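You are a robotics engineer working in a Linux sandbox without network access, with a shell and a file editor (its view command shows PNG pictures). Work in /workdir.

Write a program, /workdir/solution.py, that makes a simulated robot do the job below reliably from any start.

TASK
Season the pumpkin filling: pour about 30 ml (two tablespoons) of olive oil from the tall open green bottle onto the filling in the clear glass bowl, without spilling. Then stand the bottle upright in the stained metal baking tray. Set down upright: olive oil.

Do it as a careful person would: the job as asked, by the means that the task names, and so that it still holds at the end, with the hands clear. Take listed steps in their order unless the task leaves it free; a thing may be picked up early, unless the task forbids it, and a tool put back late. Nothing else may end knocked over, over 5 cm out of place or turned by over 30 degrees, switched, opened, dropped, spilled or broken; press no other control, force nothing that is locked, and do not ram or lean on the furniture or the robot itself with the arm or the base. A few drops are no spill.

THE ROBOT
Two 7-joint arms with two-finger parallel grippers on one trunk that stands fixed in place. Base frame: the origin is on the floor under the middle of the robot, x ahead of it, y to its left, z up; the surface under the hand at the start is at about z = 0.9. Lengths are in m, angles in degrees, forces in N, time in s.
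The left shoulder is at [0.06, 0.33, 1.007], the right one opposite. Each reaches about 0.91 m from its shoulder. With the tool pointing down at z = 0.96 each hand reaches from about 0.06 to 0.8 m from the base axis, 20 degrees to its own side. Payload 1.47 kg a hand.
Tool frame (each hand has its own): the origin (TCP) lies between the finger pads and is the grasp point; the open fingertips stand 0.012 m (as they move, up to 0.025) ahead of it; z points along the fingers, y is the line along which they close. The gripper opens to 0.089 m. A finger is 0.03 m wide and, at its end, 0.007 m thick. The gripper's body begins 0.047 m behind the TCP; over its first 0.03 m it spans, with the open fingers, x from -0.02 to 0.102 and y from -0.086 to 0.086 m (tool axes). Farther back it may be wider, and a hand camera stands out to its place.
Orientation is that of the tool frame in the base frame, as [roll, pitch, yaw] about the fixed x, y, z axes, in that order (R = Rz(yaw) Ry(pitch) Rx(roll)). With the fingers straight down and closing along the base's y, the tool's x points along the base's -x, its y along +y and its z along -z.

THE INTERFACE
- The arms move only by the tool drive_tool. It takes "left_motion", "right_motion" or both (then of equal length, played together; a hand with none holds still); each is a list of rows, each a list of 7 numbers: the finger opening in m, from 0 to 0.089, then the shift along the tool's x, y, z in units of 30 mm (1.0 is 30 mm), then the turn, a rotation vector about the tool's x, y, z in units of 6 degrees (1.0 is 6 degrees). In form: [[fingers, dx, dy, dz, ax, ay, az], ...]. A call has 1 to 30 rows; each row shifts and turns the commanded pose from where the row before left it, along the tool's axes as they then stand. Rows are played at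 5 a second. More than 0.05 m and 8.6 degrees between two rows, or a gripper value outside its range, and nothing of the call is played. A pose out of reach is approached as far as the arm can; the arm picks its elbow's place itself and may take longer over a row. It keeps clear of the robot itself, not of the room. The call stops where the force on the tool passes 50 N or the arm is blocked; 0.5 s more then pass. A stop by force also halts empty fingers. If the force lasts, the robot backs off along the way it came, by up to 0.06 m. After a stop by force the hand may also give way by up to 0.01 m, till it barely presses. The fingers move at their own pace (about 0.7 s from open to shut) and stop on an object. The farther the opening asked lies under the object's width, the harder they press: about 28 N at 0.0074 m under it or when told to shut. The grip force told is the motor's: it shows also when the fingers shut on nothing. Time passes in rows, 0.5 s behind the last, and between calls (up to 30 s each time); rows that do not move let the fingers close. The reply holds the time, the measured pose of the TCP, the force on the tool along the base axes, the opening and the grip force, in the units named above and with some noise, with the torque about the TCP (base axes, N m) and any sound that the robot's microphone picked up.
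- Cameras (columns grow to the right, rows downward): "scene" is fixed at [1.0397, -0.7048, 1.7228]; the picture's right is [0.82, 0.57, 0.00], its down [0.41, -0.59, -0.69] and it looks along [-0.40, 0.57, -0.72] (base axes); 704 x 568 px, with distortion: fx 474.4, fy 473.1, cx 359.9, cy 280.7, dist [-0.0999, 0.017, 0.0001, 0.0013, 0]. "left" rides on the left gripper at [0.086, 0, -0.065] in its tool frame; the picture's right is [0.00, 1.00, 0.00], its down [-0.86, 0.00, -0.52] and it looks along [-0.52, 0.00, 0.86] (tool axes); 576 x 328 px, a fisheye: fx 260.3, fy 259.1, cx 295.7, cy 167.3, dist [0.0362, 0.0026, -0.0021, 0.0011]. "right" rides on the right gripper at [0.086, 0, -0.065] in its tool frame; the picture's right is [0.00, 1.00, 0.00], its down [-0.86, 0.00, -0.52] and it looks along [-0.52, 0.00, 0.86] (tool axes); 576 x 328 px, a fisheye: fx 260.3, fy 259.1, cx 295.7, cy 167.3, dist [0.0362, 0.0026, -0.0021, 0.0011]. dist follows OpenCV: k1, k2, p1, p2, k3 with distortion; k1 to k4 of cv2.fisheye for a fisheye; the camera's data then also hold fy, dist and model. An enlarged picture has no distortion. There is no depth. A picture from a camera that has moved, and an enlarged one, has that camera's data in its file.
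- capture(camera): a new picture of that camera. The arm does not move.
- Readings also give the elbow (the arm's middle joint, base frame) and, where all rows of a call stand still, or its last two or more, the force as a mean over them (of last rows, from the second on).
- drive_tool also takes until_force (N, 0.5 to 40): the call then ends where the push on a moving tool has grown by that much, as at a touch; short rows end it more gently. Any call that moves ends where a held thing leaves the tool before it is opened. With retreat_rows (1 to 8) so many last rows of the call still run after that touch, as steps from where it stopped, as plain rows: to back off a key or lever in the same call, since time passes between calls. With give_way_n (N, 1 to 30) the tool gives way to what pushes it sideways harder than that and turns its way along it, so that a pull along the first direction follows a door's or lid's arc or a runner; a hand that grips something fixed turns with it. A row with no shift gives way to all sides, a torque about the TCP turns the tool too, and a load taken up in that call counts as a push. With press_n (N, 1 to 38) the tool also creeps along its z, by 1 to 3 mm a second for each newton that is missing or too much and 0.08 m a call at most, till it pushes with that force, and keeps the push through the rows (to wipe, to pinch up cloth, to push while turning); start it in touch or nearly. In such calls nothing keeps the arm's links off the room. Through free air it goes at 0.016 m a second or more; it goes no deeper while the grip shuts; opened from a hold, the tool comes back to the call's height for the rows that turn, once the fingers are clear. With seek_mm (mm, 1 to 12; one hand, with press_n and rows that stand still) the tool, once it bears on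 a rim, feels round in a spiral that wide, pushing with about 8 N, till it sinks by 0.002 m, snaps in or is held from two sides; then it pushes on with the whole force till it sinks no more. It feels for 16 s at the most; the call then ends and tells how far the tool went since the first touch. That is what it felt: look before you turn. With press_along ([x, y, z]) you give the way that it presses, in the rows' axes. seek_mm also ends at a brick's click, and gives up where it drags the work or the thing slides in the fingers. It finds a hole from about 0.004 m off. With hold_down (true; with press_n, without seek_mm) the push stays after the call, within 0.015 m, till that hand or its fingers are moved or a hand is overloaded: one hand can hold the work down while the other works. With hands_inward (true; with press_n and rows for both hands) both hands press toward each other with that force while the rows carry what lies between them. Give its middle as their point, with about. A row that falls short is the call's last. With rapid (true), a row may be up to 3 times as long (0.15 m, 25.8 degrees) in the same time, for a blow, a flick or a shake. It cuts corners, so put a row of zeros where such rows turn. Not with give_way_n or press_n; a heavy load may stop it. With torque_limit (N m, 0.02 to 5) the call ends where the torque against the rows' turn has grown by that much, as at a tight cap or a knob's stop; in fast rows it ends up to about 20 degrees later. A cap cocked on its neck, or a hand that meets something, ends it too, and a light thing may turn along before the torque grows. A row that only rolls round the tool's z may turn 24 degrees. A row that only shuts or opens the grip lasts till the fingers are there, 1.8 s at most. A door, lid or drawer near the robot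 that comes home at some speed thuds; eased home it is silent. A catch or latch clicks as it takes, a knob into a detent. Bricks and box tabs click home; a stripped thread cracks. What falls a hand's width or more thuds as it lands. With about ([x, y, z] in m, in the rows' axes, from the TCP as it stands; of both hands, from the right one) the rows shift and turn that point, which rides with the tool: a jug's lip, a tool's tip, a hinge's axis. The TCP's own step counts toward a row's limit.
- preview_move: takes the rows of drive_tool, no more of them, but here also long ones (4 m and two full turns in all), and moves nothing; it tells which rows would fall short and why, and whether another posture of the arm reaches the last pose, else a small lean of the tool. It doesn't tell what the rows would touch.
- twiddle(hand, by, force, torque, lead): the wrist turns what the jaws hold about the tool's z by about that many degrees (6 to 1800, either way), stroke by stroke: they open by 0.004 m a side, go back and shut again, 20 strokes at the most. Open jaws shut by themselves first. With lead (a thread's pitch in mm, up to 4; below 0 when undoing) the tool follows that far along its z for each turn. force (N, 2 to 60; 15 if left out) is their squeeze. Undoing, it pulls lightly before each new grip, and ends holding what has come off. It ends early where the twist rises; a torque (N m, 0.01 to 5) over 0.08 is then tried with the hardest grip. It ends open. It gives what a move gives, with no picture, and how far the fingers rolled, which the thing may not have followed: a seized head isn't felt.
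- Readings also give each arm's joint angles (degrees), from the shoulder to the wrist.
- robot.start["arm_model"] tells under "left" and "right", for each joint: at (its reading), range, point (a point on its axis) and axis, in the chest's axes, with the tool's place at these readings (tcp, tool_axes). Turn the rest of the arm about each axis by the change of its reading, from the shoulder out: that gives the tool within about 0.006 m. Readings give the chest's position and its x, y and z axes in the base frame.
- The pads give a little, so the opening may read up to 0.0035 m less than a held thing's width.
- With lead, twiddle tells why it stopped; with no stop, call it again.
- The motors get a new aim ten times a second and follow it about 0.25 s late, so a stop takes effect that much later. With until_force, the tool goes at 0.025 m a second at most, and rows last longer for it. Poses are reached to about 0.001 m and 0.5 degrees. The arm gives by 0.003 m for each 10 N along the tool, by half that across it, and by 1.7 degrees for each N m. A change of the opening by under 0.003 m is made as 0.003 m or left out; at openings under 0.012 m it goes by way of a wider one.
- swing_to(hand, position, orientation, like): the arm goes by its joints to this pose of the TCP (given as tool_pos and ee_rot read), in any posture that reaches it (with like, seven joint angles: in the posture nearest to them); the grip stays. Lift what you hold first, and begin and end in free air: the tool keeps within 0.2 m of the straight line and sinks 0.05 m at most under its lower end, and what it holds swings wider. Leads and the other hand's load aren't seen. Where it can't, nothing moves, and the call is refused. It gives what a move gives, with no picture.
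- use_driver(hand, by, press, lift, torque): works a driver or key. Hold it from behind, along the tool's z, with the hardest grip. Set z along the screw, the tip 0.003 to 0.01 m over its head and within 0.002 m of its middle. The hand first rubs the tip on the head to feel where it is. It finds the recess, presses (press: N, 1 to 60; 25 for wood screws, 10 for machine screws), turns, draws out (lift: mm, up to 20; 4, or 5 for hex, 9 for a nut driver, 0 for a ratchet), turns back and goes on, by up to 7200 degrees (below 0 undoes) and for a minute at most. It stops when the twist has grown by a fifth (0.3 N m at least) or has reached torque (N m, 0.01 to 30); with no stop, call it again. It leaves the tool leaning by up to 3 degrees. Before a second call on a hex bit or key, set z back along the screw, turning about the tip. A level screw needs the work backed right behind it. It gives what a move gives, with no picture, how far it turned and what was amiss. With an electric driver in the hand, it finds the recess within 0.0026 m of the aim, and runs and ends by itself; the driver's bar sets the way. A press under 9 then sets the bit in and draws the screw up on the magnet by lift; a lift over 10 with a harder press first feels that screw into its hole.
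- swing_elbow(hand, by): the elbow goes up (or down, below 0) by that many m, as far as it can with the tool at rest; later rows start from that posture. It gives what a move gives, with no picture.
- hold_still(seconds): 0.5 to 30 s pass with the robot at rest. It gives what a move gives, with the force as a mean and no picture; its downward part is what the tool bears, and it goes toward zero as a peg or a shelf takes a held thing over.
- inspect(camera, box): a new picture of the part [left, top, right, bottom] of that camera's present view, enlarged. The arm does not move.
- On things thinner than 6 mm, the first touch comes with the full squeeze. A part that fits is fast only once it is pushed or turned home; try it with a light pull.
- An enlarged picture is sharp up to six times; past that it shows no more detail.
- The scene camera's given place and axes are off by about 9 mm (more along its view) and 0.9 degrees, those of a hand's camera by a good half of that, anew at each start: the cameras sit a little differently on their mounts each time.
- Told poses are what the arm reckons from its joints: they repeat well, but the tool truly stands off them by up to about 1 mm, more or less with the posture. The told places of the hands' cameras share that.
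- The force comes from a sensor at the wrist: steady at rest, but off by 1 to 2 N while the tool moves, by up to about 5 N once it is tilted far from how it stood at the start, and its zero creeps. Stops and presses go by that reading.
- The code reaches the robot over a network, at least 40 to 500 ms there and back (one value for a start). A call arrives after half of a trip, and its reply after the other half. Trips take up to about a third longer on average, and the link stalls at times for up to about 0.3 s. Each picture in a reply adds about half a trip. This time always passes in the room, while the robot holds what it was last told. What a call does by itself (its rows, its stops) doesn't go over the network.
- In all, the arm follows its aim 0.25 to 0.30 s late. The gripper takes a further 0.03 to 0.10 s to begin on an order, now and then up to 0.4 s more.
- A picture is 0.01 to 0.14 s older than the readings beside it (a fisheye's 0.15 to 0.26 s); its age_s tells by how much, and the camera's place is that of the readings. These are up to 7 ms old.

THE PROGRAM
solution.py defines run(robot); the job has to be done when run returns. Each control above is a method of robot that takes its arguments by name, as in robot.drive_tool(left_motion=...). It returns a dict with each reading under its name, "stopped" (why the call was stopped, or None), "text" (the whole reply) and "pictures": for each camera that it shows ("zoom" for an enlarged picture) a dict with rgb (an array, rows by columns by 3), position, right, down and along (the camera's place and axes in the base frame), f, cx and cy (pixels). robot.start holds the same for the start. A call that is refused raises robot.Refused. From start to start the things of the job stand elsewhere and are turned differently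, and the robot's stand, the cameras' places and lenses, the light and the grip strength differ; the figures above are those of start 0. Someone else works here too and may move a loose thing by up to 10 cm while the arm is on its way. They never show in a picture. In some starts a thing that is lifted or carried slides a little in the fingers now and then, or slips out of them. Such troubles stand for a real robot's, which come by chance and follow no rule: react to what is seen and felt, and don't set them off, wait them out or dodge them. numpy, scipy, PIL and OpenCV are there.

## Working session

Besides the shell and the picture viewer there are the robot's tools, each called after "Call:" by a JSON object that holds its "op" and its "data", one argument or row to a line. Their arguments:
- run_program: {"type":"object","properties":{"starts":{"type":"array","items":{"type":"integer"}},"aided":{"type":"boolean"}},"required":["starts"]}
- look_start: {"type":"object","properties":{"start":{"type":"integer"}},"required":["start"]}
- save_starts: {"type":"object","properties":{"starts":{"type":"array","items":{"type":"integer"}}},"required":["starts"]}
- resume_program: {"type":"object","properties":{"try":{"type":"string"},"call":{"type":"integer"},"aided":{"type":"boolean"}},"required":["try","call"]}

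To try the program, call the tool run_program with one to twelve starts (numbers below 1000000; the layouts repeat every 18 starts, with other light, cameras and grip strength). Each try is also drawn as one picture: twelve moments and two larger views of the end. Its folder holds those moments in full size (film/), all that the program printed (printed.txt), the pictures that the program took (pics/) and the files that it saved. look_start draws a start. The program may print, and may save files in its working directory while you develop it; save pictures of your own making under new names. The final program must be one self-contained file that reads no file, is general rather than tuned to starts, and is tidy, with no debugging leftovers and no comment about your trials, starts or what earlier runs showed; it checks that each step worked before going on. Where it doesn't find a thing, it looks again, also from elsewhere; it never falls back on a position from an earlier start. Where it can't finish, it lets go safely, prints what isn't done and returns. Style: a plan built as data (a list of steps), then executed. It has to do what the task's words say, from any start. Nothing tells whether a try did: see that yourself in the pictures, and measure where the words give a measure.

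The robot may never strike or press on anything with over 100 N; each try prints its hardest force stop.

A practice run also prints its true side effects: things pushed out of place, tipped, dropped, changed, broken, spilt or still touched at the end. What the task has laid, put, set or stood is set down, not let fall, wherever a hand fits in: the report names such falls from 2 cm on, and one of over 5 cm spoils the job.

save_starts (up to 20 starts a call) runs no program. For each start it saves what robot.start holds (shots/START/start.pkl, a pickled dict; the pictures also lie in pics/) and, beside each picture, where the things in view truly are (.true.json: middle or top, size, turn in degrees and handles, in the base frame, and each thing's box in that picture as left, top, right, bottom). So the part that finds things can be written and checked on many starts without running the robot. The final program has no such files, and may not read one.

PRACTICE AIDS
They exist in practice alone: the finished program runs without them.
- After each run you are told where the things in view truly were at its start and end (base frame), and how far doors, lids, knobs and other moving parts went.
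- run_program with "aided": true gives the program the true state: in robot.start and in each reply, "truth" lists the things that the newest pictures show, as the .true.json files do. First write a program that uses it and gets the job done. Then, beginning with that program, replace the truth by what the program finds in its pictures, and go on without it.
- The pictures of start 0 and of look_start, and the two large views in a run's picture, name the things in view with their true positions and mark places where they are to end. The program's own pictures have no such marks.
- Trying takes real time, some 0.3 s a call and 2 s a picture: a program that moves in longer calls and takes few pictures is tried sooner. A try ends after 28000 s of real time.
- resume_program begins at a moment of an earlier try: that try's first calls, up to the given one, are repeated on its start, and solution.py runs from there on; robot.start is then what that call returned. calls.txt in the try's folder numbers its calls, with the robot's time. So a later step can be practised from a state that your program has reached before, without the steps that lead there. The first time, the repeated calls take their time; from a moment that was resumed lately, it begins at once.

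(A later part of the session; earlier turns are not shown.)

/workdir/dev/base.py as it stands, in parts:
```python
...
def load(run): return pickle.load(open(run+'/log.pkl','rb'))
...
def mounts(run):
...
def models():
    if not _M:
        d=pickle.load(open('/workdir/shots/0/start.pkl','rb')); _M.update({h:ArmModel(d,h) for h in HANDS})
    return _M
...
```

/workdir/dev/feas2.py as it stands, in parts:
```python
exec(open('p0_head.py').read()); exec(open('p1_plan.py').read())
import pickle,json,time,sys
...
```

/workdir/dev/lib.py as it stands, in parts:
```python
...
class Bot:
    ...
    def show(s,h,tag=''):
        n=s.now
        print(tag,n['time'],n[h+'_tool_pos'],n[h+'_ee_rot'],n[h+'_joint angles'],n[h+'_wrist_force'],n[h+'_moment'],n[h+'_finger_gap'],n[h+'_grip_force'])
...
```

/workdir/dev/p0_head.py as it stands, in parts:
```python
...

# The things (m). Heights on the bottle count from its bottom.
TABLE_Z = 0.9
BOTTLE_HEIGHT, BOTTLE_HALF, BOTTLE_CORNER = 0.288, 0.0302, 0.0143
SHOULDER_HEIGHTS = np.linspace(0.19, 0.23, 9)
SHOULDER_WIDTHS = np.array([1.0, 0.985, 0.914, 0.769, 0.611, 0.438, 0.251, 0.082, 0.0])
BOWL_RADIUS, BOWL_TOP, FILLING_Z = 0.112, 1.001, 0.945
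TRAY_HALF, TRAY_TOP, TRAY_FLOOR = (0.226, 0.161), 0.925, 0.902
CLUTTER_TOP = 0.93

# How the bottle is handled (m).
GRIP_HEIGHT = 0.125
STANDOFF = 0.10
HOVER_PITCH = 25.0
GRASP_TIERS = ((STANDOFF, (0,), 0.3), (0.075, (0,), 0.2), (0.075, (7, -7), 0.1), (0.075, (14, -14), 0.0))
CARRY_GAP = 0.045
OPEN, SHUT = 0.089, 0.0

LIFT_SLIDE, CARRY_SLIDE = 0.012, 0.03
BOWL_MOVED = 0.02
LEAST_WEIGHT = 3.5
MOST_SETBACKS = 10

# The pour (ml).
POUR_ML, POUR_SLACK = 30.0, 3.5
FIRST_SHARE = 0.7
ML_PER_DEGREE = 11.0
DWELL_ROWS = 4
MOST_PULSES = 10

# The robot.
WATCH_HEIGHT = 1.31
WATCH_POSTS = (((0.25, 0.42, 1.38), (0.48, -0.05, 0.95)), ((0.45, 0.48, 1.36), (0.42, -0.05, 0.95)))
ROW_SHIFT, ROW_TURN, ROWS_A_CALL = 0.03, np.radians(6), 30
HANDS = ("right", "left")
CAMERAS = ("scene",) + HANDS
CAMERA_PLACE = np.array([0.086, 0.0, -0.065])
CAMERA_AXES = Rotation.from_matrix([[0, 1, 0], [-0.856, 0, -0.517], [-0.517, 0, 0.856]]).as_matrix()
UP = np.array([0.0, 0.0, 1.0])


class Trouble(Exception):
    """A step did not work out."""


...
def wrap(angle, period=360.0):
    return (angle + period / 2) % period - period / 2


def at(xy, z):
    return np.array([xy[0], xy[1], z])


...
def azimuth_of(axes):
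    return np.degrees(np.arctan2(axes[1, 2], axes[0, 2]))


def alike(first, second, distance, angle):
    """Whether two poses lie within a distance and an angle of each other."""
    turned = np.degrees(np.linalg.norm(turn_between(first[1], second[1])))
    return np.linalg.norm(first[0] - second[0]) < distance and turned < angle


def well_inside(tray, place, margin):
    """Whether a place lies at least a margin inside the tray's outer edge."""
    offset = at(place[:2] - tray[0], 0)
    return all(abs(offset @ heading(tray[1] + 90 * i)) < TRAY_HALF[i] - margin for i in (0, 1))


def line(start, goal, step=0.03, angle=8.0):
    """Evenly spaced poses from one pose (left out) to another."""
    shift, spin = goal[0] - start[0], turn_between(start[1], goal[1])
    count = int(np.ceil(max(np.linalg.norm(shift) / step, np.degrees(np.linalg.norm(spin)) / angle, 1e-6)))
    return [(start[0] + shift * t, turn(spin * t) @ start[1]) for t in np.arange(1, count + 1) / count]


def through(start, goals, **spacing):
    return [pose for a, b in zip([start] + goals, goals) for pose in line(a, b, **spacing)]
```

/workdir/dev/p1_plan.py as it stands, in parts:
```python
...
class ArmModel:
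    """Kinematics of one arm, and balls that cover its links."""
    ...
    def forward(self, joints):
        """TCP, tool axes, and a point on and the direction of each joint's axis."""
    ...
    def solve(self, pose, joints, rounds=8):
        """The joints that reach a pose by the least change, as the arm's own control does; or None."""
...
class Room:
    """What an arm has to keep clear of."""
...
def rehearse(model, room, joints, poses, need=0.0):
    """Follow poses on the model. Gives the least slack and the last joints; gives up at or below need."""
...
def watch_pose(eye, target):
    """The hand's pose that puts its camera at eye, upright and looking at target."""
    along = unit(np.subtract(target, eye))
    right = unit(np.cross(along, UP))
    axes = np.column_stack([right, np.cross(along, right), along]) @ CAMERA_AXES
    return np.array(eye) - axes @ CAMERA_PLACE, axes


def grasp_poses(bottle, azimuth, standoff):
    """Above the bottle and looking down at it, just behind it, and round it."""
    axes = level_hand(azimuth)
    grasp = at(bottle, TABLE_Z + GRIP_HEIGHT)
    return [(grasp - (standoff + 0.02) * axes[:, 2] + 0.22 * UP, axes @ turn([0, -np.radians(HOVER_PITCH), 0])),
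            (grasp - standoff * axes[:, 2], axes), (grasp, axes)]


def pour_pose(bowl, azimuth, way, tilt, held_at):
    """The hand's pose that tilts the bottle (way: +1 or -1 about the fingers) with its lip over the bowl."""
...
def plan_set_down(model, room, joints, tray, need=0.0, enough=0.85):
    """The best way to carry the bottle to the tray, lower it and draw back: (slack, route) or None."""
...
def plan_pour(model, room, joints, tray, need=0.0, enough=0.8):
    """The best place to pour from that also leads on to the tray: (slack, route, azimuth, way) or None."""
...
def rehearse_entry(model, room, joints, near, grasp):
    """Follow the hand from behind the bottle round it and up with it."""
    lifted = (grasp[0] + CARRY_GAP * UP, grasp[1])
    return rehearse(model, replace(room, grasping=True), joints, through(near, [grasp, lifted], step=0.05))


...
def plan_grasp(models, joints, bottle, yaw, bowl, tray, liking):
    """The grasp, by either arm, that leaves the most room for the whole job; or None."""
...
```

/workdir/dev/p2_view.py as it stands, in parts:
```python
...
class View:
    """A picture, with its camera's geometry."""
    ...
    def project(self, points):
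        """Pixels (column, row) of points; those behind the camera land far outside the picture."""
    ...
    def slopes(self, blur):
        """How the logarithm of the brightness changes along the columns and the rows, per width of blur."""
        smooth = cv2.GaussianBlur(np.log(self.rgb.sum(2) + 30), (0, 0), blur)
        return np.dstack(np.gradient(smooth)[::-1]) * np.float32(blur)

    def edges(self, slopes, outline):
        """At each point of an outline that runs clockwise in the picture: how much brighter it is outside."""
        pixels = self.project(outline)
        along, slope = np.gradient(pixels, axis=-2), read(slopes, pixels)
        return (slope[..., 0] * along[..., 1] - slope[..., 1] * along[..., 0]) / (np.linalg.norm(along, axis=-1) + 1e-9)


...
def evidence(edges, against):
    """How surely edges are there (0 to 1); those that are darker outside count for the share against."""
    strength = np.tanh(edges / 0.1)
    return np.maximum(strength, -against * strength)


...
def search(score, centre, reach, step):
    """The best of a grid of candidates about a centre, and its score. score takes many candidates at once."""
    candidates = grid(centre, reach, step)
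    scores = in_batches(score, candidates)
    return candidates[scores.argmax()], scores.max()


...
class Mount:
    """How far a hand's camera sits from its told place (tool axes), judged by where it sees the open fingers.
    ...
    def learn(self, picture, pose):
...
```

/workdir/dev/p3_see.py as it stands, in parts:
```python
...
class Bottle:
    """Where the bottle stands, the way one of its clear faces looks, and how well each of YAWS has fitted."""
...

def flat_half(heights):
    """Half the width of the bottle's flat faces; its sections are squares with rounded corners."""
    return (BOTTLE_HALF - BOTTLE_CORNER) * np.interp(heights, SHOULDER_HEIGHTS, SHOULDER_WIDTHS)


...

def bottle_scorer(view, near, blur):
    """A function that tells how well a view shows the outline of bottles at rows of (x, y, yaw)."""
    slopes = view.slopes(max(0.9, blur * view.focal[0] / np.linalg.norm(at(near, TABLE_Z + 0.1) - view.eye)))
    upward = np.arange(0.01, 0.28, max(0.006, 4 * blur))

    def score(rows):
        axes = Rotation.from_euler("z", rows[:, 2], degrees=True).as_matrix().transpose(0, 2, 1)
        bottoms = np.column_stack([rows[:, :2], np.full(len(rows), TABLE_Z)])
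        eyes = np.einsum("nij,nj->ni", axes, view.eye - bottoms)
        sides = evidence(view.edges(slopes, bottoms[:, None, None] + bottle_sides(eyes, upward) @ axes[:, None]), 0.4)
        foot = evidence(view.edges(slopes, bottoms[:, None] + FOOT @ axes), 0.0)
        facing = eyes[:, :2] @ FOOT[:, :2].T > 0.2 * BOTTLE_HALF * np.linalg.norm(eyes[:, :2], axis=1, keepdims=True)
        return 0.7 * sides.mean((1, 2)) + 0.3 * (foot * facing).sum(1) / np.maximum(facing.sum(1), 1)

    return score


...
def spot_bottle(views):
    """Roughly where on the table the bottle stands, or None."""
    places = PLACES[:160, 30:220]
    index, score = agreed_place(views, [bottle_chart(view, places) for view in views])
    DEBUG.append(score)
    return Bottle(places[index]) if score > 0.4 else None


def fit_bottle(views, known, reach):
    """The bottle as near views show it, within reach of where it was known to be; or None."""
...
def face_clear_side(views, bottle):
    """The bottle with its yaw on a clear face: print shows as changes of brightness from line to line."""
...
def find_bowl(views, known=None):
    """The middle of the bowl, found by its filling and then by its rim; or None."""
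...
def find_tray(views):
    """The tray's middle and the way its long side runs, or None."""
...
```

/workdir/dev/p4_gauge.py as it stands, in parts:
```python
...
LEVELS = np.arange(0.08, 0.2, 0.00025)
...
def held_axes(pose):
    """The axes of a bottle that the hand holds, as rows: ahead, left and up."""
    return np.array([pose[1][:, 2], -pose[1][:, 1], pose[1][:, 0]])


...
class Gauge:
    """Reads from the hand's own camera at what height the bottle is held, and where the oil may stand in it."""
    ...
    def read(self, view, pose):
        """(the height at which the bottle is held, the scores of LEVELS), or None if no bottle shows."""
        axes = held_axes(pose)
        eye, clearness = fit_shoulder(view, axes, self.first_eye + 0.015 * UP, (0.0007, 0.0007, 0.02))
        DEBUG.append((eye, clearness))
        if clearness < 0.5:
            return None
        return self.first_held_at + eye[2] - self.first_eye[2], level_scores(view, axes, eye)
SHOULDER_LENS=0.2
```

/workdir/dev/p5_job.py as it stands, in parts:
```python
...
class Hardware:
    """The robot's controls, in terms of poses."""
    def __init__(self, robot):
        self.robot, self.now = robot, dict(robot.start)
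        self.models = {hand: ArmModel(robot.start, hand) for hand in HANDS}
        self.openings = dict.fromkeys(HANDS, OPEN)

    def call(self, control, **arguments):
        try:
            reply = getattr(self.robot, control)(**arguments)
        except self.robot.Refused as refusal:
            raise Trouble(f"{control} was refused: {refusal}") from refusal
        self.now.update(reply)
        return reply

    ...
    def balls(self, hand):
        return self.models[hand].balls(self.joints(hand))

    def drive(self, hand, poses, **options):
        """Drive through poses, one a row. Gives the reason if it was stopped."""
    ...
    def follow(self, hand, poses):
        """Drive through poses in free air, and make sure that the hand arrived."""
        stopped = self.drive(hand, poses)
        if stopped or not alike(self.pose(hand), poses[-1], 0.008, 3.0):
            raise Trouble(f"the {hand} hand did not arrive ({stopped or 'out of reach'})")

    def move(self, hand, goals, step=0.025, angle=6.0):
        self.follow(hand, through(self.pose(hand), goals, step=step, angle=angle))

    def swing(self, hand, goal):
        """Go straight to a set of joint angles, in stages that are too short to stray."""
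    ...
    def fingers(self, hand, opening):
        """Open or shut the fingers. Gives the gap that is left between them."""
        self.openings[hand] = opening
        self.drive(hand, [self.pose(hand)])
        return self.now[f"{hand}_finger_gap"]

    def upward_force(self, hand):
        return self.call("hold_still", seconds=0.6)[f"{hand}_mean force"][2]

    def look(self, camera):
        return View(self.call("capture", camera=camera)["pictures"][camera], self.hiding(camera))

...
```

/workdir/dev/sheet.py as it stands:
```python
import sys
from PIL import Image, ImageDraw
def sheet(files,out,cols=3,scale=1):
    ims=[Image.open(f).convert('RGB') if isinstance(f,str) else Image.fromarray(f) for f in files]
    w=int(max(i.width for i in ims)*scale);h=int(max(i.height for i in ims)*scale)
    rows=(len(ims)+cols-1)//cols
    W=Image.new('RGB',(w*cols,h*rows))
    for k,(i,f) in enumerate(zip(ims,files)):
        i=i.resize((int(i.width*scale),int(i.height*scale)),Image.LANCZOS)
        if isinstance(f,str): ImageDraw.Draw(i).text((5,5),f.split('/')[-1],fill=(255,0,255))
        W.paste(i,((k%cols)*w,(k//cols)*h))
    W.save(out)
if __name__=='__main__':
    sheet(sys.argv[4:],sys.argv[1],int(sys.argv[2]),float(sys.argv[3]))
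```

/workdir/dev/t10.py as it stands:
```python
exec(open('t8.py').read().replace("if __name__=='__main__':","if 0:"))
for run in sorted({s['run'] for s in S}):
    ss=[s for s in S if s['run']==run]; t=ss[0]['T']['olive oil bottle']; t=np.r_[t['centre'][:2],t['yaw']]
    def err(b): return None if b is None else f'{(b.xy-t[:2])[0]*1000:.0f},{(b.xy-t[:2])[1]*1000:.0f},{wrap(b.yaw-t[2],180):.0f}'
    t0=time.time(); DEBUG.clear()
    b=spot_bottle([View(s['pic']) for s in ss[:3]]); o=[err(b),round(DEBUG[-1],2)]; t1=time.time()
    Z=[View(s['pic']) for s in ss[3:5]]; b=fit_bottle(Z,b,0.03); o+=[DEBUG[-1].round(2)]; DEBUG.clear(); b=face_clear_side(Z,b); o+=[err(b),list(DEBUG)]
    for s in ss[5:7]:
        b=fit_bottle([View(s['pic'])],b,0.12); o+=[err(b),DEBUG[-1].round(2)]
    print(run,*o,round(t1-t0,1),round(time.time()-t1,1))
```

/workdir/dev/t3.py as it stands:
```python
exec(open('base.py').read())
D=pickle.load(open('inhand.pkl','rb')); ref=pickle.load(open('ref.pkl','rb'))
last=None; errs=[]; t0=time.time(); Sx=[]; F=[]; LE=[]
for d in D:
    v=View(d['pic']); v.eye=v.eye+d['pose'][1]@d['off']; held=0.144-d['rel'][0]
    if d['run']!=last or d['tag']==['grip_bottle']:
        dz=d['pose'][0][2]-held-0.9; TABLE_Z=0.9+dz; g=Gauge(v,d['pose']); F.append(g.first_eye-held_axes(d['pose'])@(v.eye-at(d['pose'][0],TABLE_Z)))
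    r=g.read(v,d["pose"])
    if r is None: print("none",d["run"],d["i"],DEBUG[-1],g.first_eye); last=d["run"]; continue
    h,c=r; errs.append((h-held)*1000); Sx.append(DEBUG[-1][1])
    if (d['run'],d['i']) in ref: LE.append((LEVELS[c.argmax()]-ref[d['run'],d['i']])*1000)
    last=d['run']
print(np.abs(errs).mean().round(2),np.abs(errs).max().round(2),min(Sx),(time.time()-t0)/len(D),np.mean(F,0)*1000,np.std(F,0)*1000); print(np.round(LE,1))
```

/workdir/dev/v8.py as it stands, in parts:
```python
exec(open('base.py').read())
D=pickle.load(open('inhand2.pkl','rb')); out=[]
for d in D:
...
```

View /tmp/a.png

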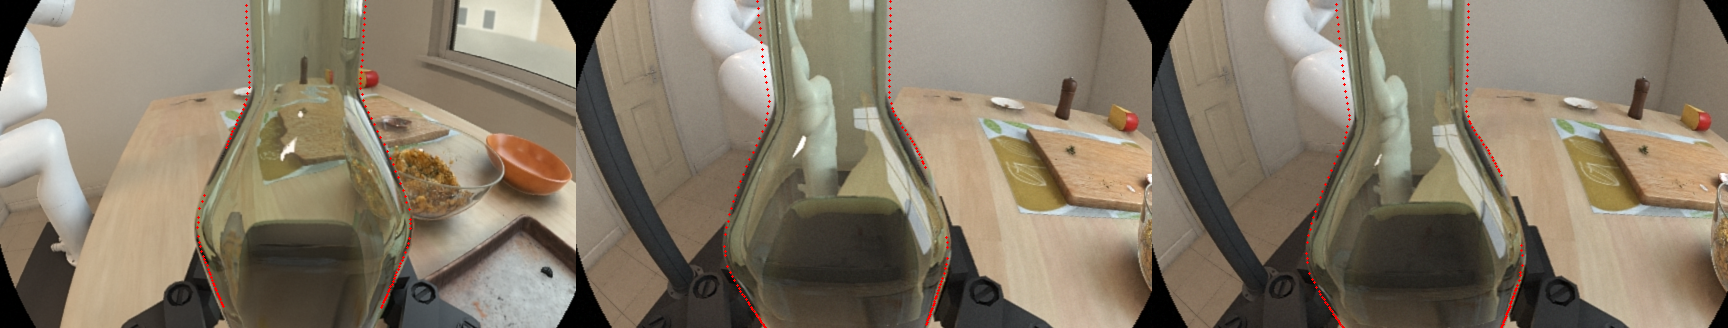

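```bash
cd /workdir/dev; python - <<'E'
s=open('p3_see.py').read()
a=s.index('def flat_half'); b=s.index('def bottle_scorer')
s=s[:a]+'''def section(heights):
    """The bottle's sections are squares with rounded corners: half the length of their flats, and the corners' radius."""
    share = np.interp(heights, SHOULDER_HEIGHTS, SHOULDER_WIDTHS)
    return np.array([share * (BOTTLE_HALF - BOTTLE_CORNER), NECK_RADIUS + share * (BOTTLE_CORNER - NECK_RADIUS)])


def bottle_sides(eyes, upward):
    """The bottle's left and right edge at some heights, as seen from eyes; all in the bottle's own frame."""
    heights, side = np.stack([upward, upward[::-1]]), np.array([[-1.0], [1.0]])
    (flat, corner), taper = section(heights), (section(heights + 0.001) - section(heights - 0.001)) / 0.002
    x, y, z = eyes.T[:, :, None, None]
    normal = np.arctan2(y, x) + side * 1.2
    for _ in range(2):
        sign_x, sign_y = np.sign(np.cos(normal)), np.sign(np.sin(normal))
        to_x, to_y = x - sign_x * flat, y - sign_y * flat
        graze = corner + (z - heights) * (taper[1] + taper[0] * (sign_x * np.cos(normal) + sign_y * np.sin(normal)))
        normal = np.arctan2(to_y, to_x) + side * np.arccos(np.clip(graze / np.hypot(to_x, to_y), -1, 1))
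    return np.stack([sign_x * flat + corner * np.cos(normal), sign_y * flat + corner * np.sin(normal),
                     np.broadcast_to(heights, normal.shape)], -1)


'''+s[b:]
open('p3_see.py','w').write(s)
s=open('p0_head.py').read()
s=s.replace("BOTTLE_HEIGHT, BOTTLE_HALF, BOTTLE_CORNER = 0.288, 0.0302, 0.0143","BOTTLE_HEIGHT, BOTTLE_HALF, BOTTLE_CORNER, NECK_RADIUS = 0.288, 0.0304, 0.0143, 0.0132")
open('p0_head.py','w').write(s)
E
cat > prof2.py <<'E'
exec(open('base.py').read())
D=[d for d in pickle.load(open('inhand2.pkl','rb')) if d['run']!='005/58' or d['i']<30]
for d in D:
    d['v']=View(d['pic']); d['S']=d['v'].slopes(1.0); d['A']=held_axes(d['pose'])
    d['nom']=np.array([-0.065-d['rel'][2]+d['off'][2],d['rel'][1]-d['off'][1],0.144-d['rel'][0]+0.086+d['off'][0]]); e=d['eye']; d['e']=np.array([e[2]+0.001,-e[1],e[0]])
def sc(d,eyes):
    v=d['v']; o=v.eye+(bottle_sides(eyes,np.arange(0.16,0.26,0.0015))-eyes[:,None,None])@d['A']; rows=v.project(o)[...,1]
    w=(rows>2)*(rows<0.8*v.size[1])*np.minimum(np.abs(np.gradient(rows,axis=2)),8)
    return (evidence(v.edges(d['S'],o),0.7)*w).sum((1,2))/(w.sum((1,2))+1)
def setp(p):
    global BOTTLE_HALF,BOTTLE_CORNER,NECK_RADIUS,SHOULDER_WIDTHS
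    BOTTLE_HALF,BOTTLE_CORNER,NECK_RADIUS=p[:3]; SHOULDER_WIDTHS=np.r_[1,p[3:],0]
def total(p): setp(p); return np.mean([sc(d,d['e'][None])[0] for d in D])
p=np.r_[BOTTLE_HALF,BOTTLE_CORNER,NECK_RADIUS,SHOULDER_WIDTHS[1:-1]]; st=np.r_[1e-4,4e-4,1e-4,[0.008]*7]
for it in range(7):
    setp(p)
    for d in D: d['e']=search(lambda e:sc(d,e)-0.01*(((e-d['nom'])/0.0012)**2).sum(1),d['e'],0.0006,0.0002)[0]
    m=np.mean([d['e']-d['nom'] for d in D],0)
    for d in D: d['e']=d['e']-m*0.7
    b=total(p)
    for rep in range(2):
      for i in range(len(p)):
        for sg in (1,-1):
            while True:
                q=p.copy(); q[i]+=sg*st[i]; t=total(q)
                if t<=b: break
                p,b=q,t
    print(round(b,3),p.round(4).tolist(),(m*1000).round(2))
E
python prof2.py
```

```text
0.754 [0.0307, 0.0143, 0.0136, 0.985, 0.914, 0.769, 0.619, 0.438, 0.259, 0.074] [ 0.29  0.23 -0.83]
0.771 [0.0307, 0.0143, 0.0137, 0.985, 0.922, 0.777, 0.627, 0.438, 0.259, 0.082] [-0.01  0.22 -0.35]
0.776 [0.0307, 0.0143, 0.0136, 0.993, 0.922, 0.785, 0.627, 0.446, 0.267, 0.082] [-0.03  0.19 -0.15]
0.776 [0.0307, 0.0143, 0.0136, 0.993, 0.922, 0.785, 0.627, 0.446, 0.267, 0.082] [-0.08  0.2  -0.08]
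0.774 [0.0307, 0.0143, 0.0136, 0.993, 0.922, 0.785, 0.627, 0.446, 0.267, 0.082] [-0.07  0.19 -0.05]
0.773 [0.0307, 0.0143, 0.0136, 0.993, 0.922, 0.785, 0.627, 0.446, 0.267, 0.082] [-0.09  0.2  -0.06]
0.777 [0.0307, 0.0143, 0.0136, 0.993, 0.922, 0.785, 0.627, 0.446, 0.267, 0.082] [-0.08  0.19 -0.08]
```

```bash
cd /workdir/dev; python - <<'E'
s=open('p0_head.py').read()
a=s.index('# The things'); b=s.index('class Trouble')
s=s[:a]+'''# The things (m). Heights on the bottle count from its bottom.
TABLE_Z = 0.9
BOTTLE_HEIGHT, BOTTLE_HALF, BOTTLE_CORNER, NECK_RADIUS = 0.288, 0.0305, 0.0143, 0.0135
SHOULDER_HEIGHTS = np.linspace(0.19, 0.23, 9)
SHOULDER_WIDTHS = np.array([1.0, 0.99, 0.92, 0.785, 0.625, 0.445, 0.265, 0.08, 0.0])
BOWL_RADIUS, BOWL_TOP, FILLING_Z = 0.112, 1.001, 0.945
TRAY_HALF, TRAY_TOP, TRAY_FLOOR = (0.226, 0.161), 0.925, 0.902
CLUTTER_TOP = 0.93

# How the bottle is handled (m, degrees, N).
GRIP_HEIGHT = 0.125
STANDOFF = 0.10
HOVER_PITCH = 25.0
GRASP_TIERS = ((STANDOFF, (0,), 0.3), (0.075, (0,), 0.2), (0.075, (7, -7), 0.1), (0.075, (14, -14), 0.0))
CARRY_GAP = 0.045
OPEN, SHUT = 0.089, 0.0
LIFT_SLIDE, CARRY_SLIDE = 0.012, 0.03
BOTTLE_MOVED, BOWL_MOVED = 0.025, 0.035
LEAST_WEIGHT = 3.5
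MOST_SETBACKS = 10

# The pour.
POUR_ML, POUR_SLACK = 30.0, 3.0
FIRST_SHARE = 0.8
ML_PER_M = 2850.0
FLOW_ML, FLOW_POWER = 0.9, 2.45
DWELL_ROWS = 8
MOST_PULSES = 6

# The robot.
WATCH_HEIGHT = 1.29
WATCH_POSTS = (((0.25, 0.42, 1.38), (0.48, -0.05, 0.95)), ((0.45, 0.48, 1.36), (0.42, -0.05, 0.95)))
ROW_SHIFT, ROW_TURN, ROWS_A_CALL = 0.03, np.radians(6), 30
HANDS = ("right", "left")
CAMERAS = ("scene",) + HANDS
CAMERA_PLACE = np.array([0.086, 0.0, -0.065])
CAMERA_AXES = Rotation.from_matrix([[0, 1, 0], [-0.856, 0, -0.517], [-0.517, 0, 0.856]]).as_matrix()
UP = np.array([0.0, 0.0, 1.0])


'''+s[b:]
open('p0_head.py','w').write(s)
s=open('p4_gauge.py').read()
s=s.replace("SHOULDER_LENS=0.2\n",'''

class Oil:
    """The oil's level: what the last pour leads one to expect, and what the pictures since then show."""

    def __init__(self):
        self.first = None
        self.onset_error = 0.0
        self.likely = np.zeros(len(LEVELS))
        self.sightings = []

    def level(self):
        """The level, as the newest picture has it, and by how much it scores better than any other."""
        scores = np.mean(self.sightings, axis=0) + self.likely
        apart = np.abs(LEVELS - LEVELS[scores.argmax()])
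        near = apart < 0.0013
        return LEVELS[near][self.sightings[-1][near].argmax()], scores.max() - scores[apart > 0.0025].max()

    def onset(self, level):
        """The tilt at which oil of a level begins to run over the lip."""
        return 95.0 - 76.0 * level + self.onset_error

    def tilt_for(self, level, amount):
        """The tilt at which one go pours an amount; the lip acts as a weir."""
        return self.onset(level) + (max(amount, 0.0) / FLOW_ML) ** (1 / FLOW_POWER)

    def expect(self, level, amount):
        """Forget the pictures so far, as an amount is about to leave."""
        drop = amount / ML_PER_M
        surprise = (LEVELS - level + drop) / (0.001 + 0.2 * drop)
        self.likely = -np.minimum(0.04 * surprise ** 2, 0.25) - (LEVELS > level + 0.002)
        self.sightings = []
SHOULDER_LENS=0.2
''')
open('p4_gauge.py','w').write(s)

s=open('p5_job.py').read()
a=s.index('    def look(self, camera):')
s=s[:a].replace("        self.openings = dict.fromkeys(HANDS, OPEN)\n","        self.openings = dict.fromkeys(HANDS, OPEN)\n        self.mounts = {hand: Mount(robot.start[\"pictures\"][hand]) for hand in HANDS}\n")+'''    def view(self, camera, picture):
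        view = View(picture)
        if camera in HANDS:
            view.eye += self.pose(camera)[1] @ self.mounts[camera].offset
        return view

    def look(self, camera):
        picture = self.call("capture", camera=camera)["pictures"][camera]
        if camera in HANDS and self.openings[camera] == OPEN:
            self.mounts[camera].learn(picture, self.pose(camera))
        return self.view(camera, picture)

    def zoom(self, camera, view, point, radius):
        """An enlarged picture of a ball-shaped place, from a camera that has not moved since it took view."""
        middle = view.project(point)
        half = view.focal[0] * radius / np.linalg.norm(point - view.eye)
        box = np.concatenate([np.clip(middle - half, 0, view.size - 20), np.clip(middle + half, 20, view.size)])
        reply = self.call("inspect", camera=camera, box=[int(edge) for edge in box])
        return self.view(camera, reply["pictures"]["zoom"])


# ---------------------------------------------------------------- the job

class Job:
    """What is known and what has been done so far."""

    def __init__(self, robot):
        self.arms = Hardware(robot)
        self.bottle = self.bowl = self.tray = None
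        self.watching = {}
        self.grasp = self.gauge = self.station = None
        self.hand_is = "away"
        self.label_ahead = False
        self.tare = 0.0
        self.held_at = GRIP_HEIGHT
        self.trail = []
        self.oil = Oil()
        self.poured = 0.0
        self.pulses = 0

    @property
    def hand(self):
        return self.grasp.hand

    @property
    def idle(self):
        return HANDS[1 - HANDS.index(self.hand)]

    @property
    def pose(self):
        return self.arms.pose(self.hand)

    def arm(self, **things):
        """The working arm's model, what it has to keep clear of, and its joints."""
        room = Room(self.arms.balls(self.idle), self.bowl, **things)
        return self.arms.models[self.hand], room, self.arms.joints(self.hand)

    def has_poured(self):
        return self.poured > POUR_ML - POUR_SLACK


def look_over_table(job):
    """Find the three things with all cameras; if one is missing, look again from other places."""
    arms = job.arms
    for eye, target in WATCH_POSTS:
        for hand, side in zip(HANDS, (-1, 1)):
            (tcp, axes), post = arms.pose(hand), watch_pose(np.multiply(eye, (1, side, 1)), target)
            arms.move(hand, [(at(0.3 * tcp + 0.7 * post[0], WATCH_HEIGHT), axes), post])
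            job.watching[hand] = arms.joints(hand)
        views = [arms.look(camera) for camera in CAMERAS]
        bottle, bowl, tray = spot_bottle(views), find_bowl(views), find_tray(views)
        if bottle is not None:
            closer = [arms.zoom(hand, view, at(bottle.xy, TABLE_Z + 0.11), 0.16) for hand, view in zip(HANDS, views[1:])]
            bottle = fit_bottle(closer, bottle, 0.03)
        missing = [name for name, thing in (("bottle", bottle), ("bowl", bowl), ("tray", tray)) if thing is None]
        if not missing:
            job.bottle, job.bowl, job.tray = face_clear_side(closer, bottle), bowl, tray
            return
    raise Trouble(f"no {' and no '.join(missing)} in sight")


def faces_label(bottle, azimuth):
    return abs(wrap(azimuth - bottle.yaw, 180)) > 45


def reach_over_bottle(job):
    """Choose the arm and the side, best one where the oil shows through clear glass, and go above it."""
    joints = {hand: job.arms.joints(hand) for hand in HANDS}
    grasp = plan_grasp(job.arms.models, joints, job.bottle.xy, job.bottle.yaw, job.bowl, job.tray,
                       lambda option: 0.45 if faces_label(job.bottle, option.azimuth) else 1.0)
    if grasp is None:
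        raise Trouble("neither arm has room to take the bottle")
    job.grasp, job.hand_is = grasp, "above"
    job.arms.swing(job.hand, grasp.hover)


def line_up(job):
    """Bring the open hand square behind the bottle, looking anew after every larger move."""
    grasp = job.grasp
    for _ in range(5):
        bottle, here = fit_bottle([job.arms.look(job.hand)], job.bottle, 0.12), job.pose
        if bottle is None or np.linalg.norm(bottle.xy - job.bottle.xy) > BOTTLE_MOVED:
            raise Trouble("the bottle is no longer where it was")
        azimuth = azimuth_of(here[1]) + wrap(bottle.yaw + grasp.skew - azimuth_of(here[1]), 90)
        hover, near, around = grasp_poses(bottle.xy, azimuth, grasp.standoff)
        route = [hover, near] if job.hand_is == "above" else [near]
        model, room, joints = job.arm(bottle=bottle.xy)
        least, joints = rehearse(model, room, joints, through(here, route))
        if min(least, rehearse_entry(model, room, joints, near, around)[0]) <= 0:
            raise Trouble("the bottle stands awkwardly for this grasp")
        job.bottle, job.label_ahead, job.hand_is = bottle, faces_label(bottle, azimuth), "behind"
        job.arms.move(job.hand, route)
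        if alike(here, near, 0.015, 6.0):
            return
    raise Trouble("the bottle does not stay in one place")


def grip_bottle(job):
    arms, (tcp, axes) = job.arms, job.pose
    job.hand_is = "around"
    arms.move(job.hand, [(tcp + job.grasp.standoff * axes[:, 2], axes)], step=0.015)
    job.tare = arms.upward_force(job.hand)
    gap = arms.fingers(job.hand, SHUT)
    if not 2 * BOTTLE_HALF - 0.006 < gap < 2 * BOTTLE_HALF + 0.012:
        raise Trouble(f"the fingers shut to {1000 * gap:.0f} mm, which is not the bottle's width")
    job.gauge = Gauge(arms.look(job.hand), job.pose)
    job.held_at = job.gauge.first_held_at


def bears_bottle(job):
    return job.tare - job.arms.upward_force(job.hand) > LEAST_WEIGHT


def check_hold(job, slide_limit=np.inf):
    """Feel and see how the upright bottle hangs in the fingers, and note what shows of the oil. Gives the view."""
    borne = bears_bottle(job)
    view = job.arms.look(job.hand)
    reading = job.gauge.read(view, job.pose)
    if reading is not None:
        job.held_at = reading[0]
        job.oil.sightings.append(reading[1])
    if not borne or reading is None:
        raise Trouble("the bottle has slipped from the grip")
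    if job.held_at > GRIP_HEIGHT + slide_limit:
        raise Trouble(f"the bottle has slid {1000 * (job.held_at - GRIP_HEIGHT):.0f} mm down in the fingers")
    return view


def carry(job, route):
    """Take the upright bottle along a level route, just over the things on the table."""
    height = TABLE_Z + CARRY_GAP + job.held_at
    job.arms.move(job.hand, [(at(place, height), axes) for place, axes in [job.pose] + route], step=0.02, angle=5)


def lift_bottle(job):
    job.hand_is, job.trail = "holding", [job.pose]
    tcp, axes = job.pose
    job.arms.move(job.hand, [(tcp + CARRY_GAP * UP, axes)], step=0.01)
    check_hold(job, LIFT_SLIDE)


def look_at_bowl(job):
    """Check the hold, and give where the bowl is now, or None if it is hidden."""
    views = [check_hold(job, CARRY_SLIDE)] + [job.arms.look(camera) for camera in ("scene", job.idle)]
    return find_bowl(views, job.bowl)


def carry_to_bowl(job):
    """Carry the bottle beside the bowl in short legs, and take a new way if the bowl has been moved."""
    route = None
    for _ in range(12):
        bowl = look_at_bowl(job)
        if bowl is not None and np.linalg.norm(bowl - job.bowl) > BOWL_MOVED:
            job.bowl, route = bowl, None
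        if route is None:
            plan = plan_pour(*job.arm(held_at=job.held_at), job.tray)
            if plan is None:
                raise Trouble("there is no room to pour with this grasp")
            route, job.station = through(job.pose, plan[1], step=0.02, angle=10), plan[2:]
        if not route:
            if bowl is None:
                raise Trouble("the bowl is not to be seen")
            job.bowl = bowl
            return
        leg, route = route[:10], route[10:]
        job.trail += leg
        carry(job, leg)
    raise Trouble("the bowl does not stay in one place")


def tip_bottle(job, tilt):
    """Tip the bottle over the bowl for a moment and right it again."""
    def poses(tilts):
        return [pour_pose(job.bowl, *job.station, angle, job.held_at) for angle in tilts]

    try:
        job.arms.move(job.hand, poses([0]))
        job.arms.follow(job.hand, poses([*np.linspace(0, tilt - 11, 15)[1:], tilt - 7]))
        job.arms.follow(job.hand, poses([tilt - 3] + [tilt] * (1 + DWELL_ROWS) + [tilt - 3, *np.linspace(tilt - 8, 0, 15)]))
    finally:
        left = np.degrees(np.arccos(min(job.pose[1][2, 0], 1.0)))
        if left > 3:
            job.arms.follow(job.hand, poses(np.linspace(left, 0, 16)[1:]))


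def read_level(job):
    """The oil's level; where it is in doubt, the bottle is raised to see it against another background."""
    for _ in range(2):
        if job.oil.level()[1] > 0.08:
            break
        tcp, axes = job.pose
        job.arms.move(job.hand, [(tcp + 0.02 * UP, axes)], step=0.01)
        check_hold(job)
    level = job.oil.level()[0]
    job.oil.first = job.oil.first or level
    job.poured = (job.oil.first - level) * ML_PER_M
    return level


def pour(job):
    """Pour in short goes, reading the oil's level after each, until the amount is right."""
    oil, level = job.oil, read_level(job)
    while not job.has_poured():
        if job.pulses >= MOST_PULSES:
            raise Trouble("the oil does not come out as it should")
        wanted = (POUR_ML - job.poured) * (1.0 if job.pulses else FIRST_SHARE)
        tilt = oil.tilt_for(level, wanted)
        oil.expect(level, wanted)
        job.pulses += 1
        tip_bottle(job, tilt)
        check_hold(job)
        before, level = level, read_level(job)
        oil.onset_error += np.clip(tilt - oil.tilt_for(before, (before - level) * ML_PER_M), -0.7, 0.7)
        print(f"Tipped to {tilt:.1f} degrees: {job.poured:.0f} ml poured so far.")
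        if not job.has_poured():
            bowl = look_at_bowl(job)
            if bowl is None or np.linalg.norm(bowl - job.bowl) > BOWL_MOVED:
                carry_to_bowl(job)
            else:
                job.bowl = bowl


def look_at_tray(job):
    views = [job.arms.look(camera) for camera in ("scene", job.idle)]
    tray = find_tray(views + [check_hold(job)])
    job.tray = tray or job.tray
    return tray


def carry_to_tray(job):
    if look_at_tray(job) is None:
        raise Trouble("the tray is not to be seen")
    for _ in range(4):
        plan = plan_set_down(*job.arm(held_at=job.held_at), job.tray)
        if plan is None:
            raise Trouble("the tray is out of reach with this grasp")
        job.trail += plan[1]
        carry(job, plan[1])
        look_at_tray(job)
        if well_inside(job.tray, job.pose[0], 0.08):
            return
    raise Trouble("the tray does not stay in one place")


def lower_bottle(job):
    """Lower the bottle, the last of the way very slowly, until what lies under it takes its weight."""
    for depth in (0.008, 0.02):
        tcp, axes = job.pose
        standing = TABLE_Z + job.held_at
        close, lowest = (at(tcp, min(tcp[2], standing + 0.01)), axes), (at(tcp, standing - depth), axes)
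        job.arms.drive(job.hand, line((tcp, axes), close, step=0.005) + line(close, lowest, step=0.0015), until_force=4)
        if not bears_bottle(job):
            return
    raise Trouble("nothing takes the bottle's weight")


def set_down(job):
    """Lower the bottle, and make sure that it is the tray's floor that it has met."""
    lower_bottle(job)
    tcp, axes = job.pose
    reading = job.gauge.read(job.arms.look(job.hand), job.pose)
    if reading is not None and tcp[2] - reading[0] > TRAY_FLOOR + 0.01:
        job.held_at = reading[0]
        carry(job, [])
        raise Trouble("the bottle has met something higher than the tray's floor")


def let_go(job):
    """Open the fingers and draw them back from the standing bottle."""
    if job.arms.fingers(job.hand, OPEN) < OPEN - 0.01:
        raise Trouble("the fingers do not open")
    job.hand_is, (tcp, axes) = "around", job.pose
    job.bottle = Bottle(tcp[:2], azimuth_of(axes) + 90 * job.label_ahead)
    job.arms.move(job.hand, [(tcp - job.grasp.standoff * axes[:, 2], axes)], step=0.015)
    job.hand_is = "behind"


def check_result(job):
    views = [job.arms.look(camera) for camera in (job.hand, "scene", job.idle)]
    bottle, tray = fit_bottle(views[:1], job.bottle, 0.03), find_tray(views) or job.tray
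    if bottle is None or not well_inside(tray, bottle.xy, 0.045):
        raise Trouble("the bottle is not seen standing in the tray")


def rise(job):
    """Take the empty hand up and away from the bottle, as far as there is room."""
    tcp, axes = job.pose
    model, room, joints = job.arm()
    way = line(job.pose, grasp_poses(tcp + job.grasp.standoff * axes[:, 2], azimuth_of(axes), job.grasp.standoff)[0])
    while way and rehearse(model, room, joints, way, -0.3)[0] <= -0.3:
        way.pop()
    job.hand_is = "above"
    if way:
        job.arms.follow(job.hand, way)


def release(job):
    """Stand a held bottle back where it was taken from, and get the fingers off it."""
    if job.hand_is == "holding" and bears_bottle(job):
        if len(job.trail) > 1:
            carry(job, job.trail[-2::-1])
            job.trail = job.trail[:1]
        lower_bottle(job)
    if job.hand_is in ("holding", "around"):
        let_go(job)


def withdraw(job):
    """Take the working arm back to where it watches the table from."""
    release(job)
    if job.hand_is == "behind":
        rise(job)
    if job.hand_is == "above":
        job.arms.swing(job.hand, job.watching[job.hand])
        job.hand_is = "away"


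@dataclass(frozen=True)
class Step:
    """One step of the plan. If it fails, remedy is run and the plan goes on from the step resume."""
    name: str
    action: object
    remedy: object
    resume: object
    needless: object = None


PLAN = [
    Step("find the bottle, the bowl and the tray", look_over_table, withdraw, look_over_table),
    Step("reach over the bottle", reach_over_bottle, withdraw, look_over_table),
    Step("line up with the bottle", line_up, withdraw, look_over_table),
    Step("grip the bottle", grip_bottle, release, line_up),
    Step("lift the bottle", lift_bottle, release, line_up),
    Step("carry the bottle to the bowl", carry_to_bowl, release, line_up, Job.has_poured),
    Step("pour the oil onto the filling", pour, release, line_up, Job.has_poured),
    Step("carry the bottle to the tray", carry_to_tray, release, line_up),
    Step("set the bottle down in the tray", set_down, release, line_up),
    Step("let go of the bottle", let_go, release, check_result),
    Step("see that the bottle stands in the tray", check_result, withdraw, look_over_table),
    Step("take the hand clear", rise, release, check_result),
]


def run(robot):
    job, index, setbacks = Job(robot), 0, 0
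    while index < len(PLAN) and setbacks <= MOST_SETBACKS:
        step = PLAN[index]
        try:
            if not (step.needless and step.needless(job)):
                step.action(job)
            index += 1
        except Trouble as trouble:
            print(f"Could not {step.name}: {trouble}.")
            setbacks += 1
            try:
                step.remedy(job)
            except Trouble as further:
                print(f"Could not recover: {further}.")
                break
            index = [other.action for other in PLAN].index(step.resume)
    if index < len(PLAN):
        print("Not done: " + "; ".join(step.name for step in PLAN[index:]) + ".")
    else:
        print(f"Done: about {job.poured:.0f} ml poured, and the bottle stands in the tray.")
'''
open('p5_job.py','w').write(s)
E
python t3.py | head -3; python t10.py | sed 's/np.float64//g; s/\[(.*)\]//'
cat > feas5.py <<'E'
exec(open('base.py').read())
for s in range(18):
    d=pickle.load(open(f'../shots/{s}/start.pkl','rb'))
    T={t['name']:t for t in json.load(open(f'../shots/{s}/pics/000_scene.true.json'))['things']}
    B=np.array(T['olive oil bottle']['centre'][:2])
    M={h:ArmModel(d,h) for h in HANDS}; J={h:np.radians(d[h+'_joint angles']) for h in HANDS}; out=[]
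    for eye,target in WATCH_POSTS+WATCH_POSTS[:1]:
      for h,o,sg in (('right','left',-1),('left','right',1)):
        q=J[h]; p=M[h].forward(q)[:2]; w=watch_pose(np.multiply(eye,(1,sg,1)),target)
        room=Room(M[o].balls(J[o]),None,B); g=[];lim=[];el=[]
        for pose in through(p,[(at(.3*p[0]+.7*w[0],WATCH_HEIGHT),p[1]),w],step=0.025,angle=6):
            q=M[h].solve(pose,q); g.append(room.gap(M[h],q)); lim.append(np.minimum(q-M[h].range[:,0],M[h].range[:,1]-q).min()); el.append(np.degrees(q[3]))
        J[h]=q; out.append(f'{min(g[1:])*1000:.0f}/{min(lim):.2f}/{min(el):.0f}')
    print(s,*out,np.degrees(J['right']).round())
E
python feas5.py
```

```text
0.24 1.0 0.6218023314716797 0.5595131750856892 [ 0.08       -0.10666667 -0.28      ] [0.84       0.72338709 0.72773622]
[ 0.8 -0.7 -0.7  0.3  0.5 -0.7  0.8  0.5  0.3 -0.7 -1.   1.   1.3  1.8
  1.8  2.3 -0.2 -0.7 -1.2  0.5  1.8  1.5  2.8  0.   0.5  1.   1.3  1.3
006/18 1,0,-38 0.71 [0.69 0.65] -1,1,-5  2,3,-2 [0.7] 2,1,-2 [0.68] 1.3 0.5
006/19 3,0,-6 0.65 [0.69 0.63] 4,-2,0  3,-0,-3 [0.61] 1,-0,-3 [0.64] 1.2 0.5
006/20 -4,4,75 0.73 [0.69 0.71] 0,-1,0  -2,2,0 [0.66] -2,-0,0 [0.68] 1.2 0.5
006/21 0,-9,-58 0.68 [0.62 0.75] 1,-2,-1  -2,-4,2 [0.71] -2,-1,-1 [0.68] 1.2 0.5
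006/23 -1,3,-66 0.7 [0.7  0.66] 2,3,0  0,3,0 [0.7] 0,3,0 [0.63] 1.2 0.5
006/24 -1,1,-72 0.69 [0.63 0.68] -1,5,3  1,-1,3 [0.69] 1,1,3 [0.65] 1.2 0.5
006/25 -2,5,43 0.71 [0.77 0.77] -0,3,1  -2,1,1 [0.54] -0,1,1 [0.6] 1.2 0.6
006/26 5,4,-66 0.7 [0.61 0.66] 2,1,-3  4,-1,-3 [0.57] 2,-1,-3 [0.59] 1.2 0.6
006/28 9,-4,-74 0.73 [0.59 0.67] 4,-6,-2  0,-5,-2 [0.68] -1,-2,-2 [0.69] 1.2 0.6
006/29 -5,-1,72 0.58 [0.52 0.51] 4,5,-9  -1,-1,-9 [0.5] -0,-0,-3 [0.53] 1.3 0.6
006/30 2,6,-76 0.74 [0.67 0.65] 1,7,-1  2,4,-1 [0.68] 3,1,-1 [0.64] 1.3 0.5
0 138/0.50/83 134/0.30/81 83/0.90/81 124/0.39/81 160/0.88/85 133/0.40/85 [ -1. -61. -37. 130.  43.  91. -77.]
1 146/0.31/86 132/0.43/83 155/0.38/74 100/0.90/85 142/0.39/78 111/0.88/89 [-17. -51. -33. 129.  52. 102. -86.]
2 131/0.49/84 135/0.22/83 87/0.90/80 124/0.48/81 159/0.89/85 135/0.50/85 [ -2. -60. -37. 130.  44.  91. -78.]
3 82/0.41/82 93/0.28/84 166/0.91/80 124/0.44/81 147/0.90/84 135/0.45/85 [-11. -55. -35. 129.  49.  98. -83.]
4 137/0.49/83 132/0.50/83 86/0.90/80 90/0.89/86 159/0.88/85 101/0.87/90 [ -2. -61. -37. 130.  44.  91. -78.]
5 149/0.46/84 132/0.39/83 159/0.90/80 103/0.90/85 154/0.89/84 115/0.89/89 [ -5. -58. -37. 130.  46.  94. -80.]
6 84/0.40/84 133/0.32/82 124/0.91/79 105/0.91/84 116/0.90/84 118/0.74/88 [-12. -54. -35. 129.  49.  98. -83.]
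7 144/0.28/78 133/0.30/83 152/0.40/74 124/0.37/81 141/0.41/79 116/0.15/85 [-17. -51. -33. 129.  52. 102. -86.]
8 116/0.41/84 134/0.28/74 166/0.91/80 124/0.42/81 147/0.90/84 135/0.43/85 [-11. -55. -35. 129.  49.  98. -83.]
9 102/0.63/82 134/0.29/77 38/0.79/82 124/0.43/81 50/0.81/86 135/0.44/85 [ 10. -70. -39. 132.  35.  83. -69.]
10 140/0.49/84 133/0.34/79 86/0.90/81 124/0.38/81 159/0.88/85 131/0.38/85 [ -2. -61. -37. 130.  44.  91. -78.]
11 121/0.30/86 132/0.48/83 153/0.39/74 94/0.89/86 141/0.40/79 106/0.87/90 [-17. -51. -33. 129.  52. 102. -86.]
12 146/0.27/84 90/0.35/83 154/0.39/74 105/0.91/84 142/0.39/78 118/0.73/88 [-17. -51. -33. 129.  52. 102. -86.]
13 143/0.43/84 134/0.32/76 166/0.91/80 124/0.37/81 150/0.90/84 117/0.16/85 [ -8. -56. -36. 130.  48.  96. -82.]
14 79/0.29/77 134/0.29/74 153/0.40/74 124/0.40/81 142/0.40/79 134/0.41/85 [-17. -51. -33. 129.  52. 102. -86.]
15 144/0.48/83 110/0.36/86 91/0.90/80 105/0.91/84 157/0.89/85 119/0.73/88 [ -3. -60. -37. 130.  45.  92. -79.]
16 112/0.39/79 136/0.21/83 121/0.92/79 124/0.49/81 113/0.79/83 135/0.51/85 [-16. -52. -34. 129.  52. 101. -85.]
17 137/0.50/83 133/0.33/83 82/0.90/81 105/0.91/84 160/0.88/85 119/0.71/88 [ -1. -61. -37. 130.  43.  91. -77.]
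```

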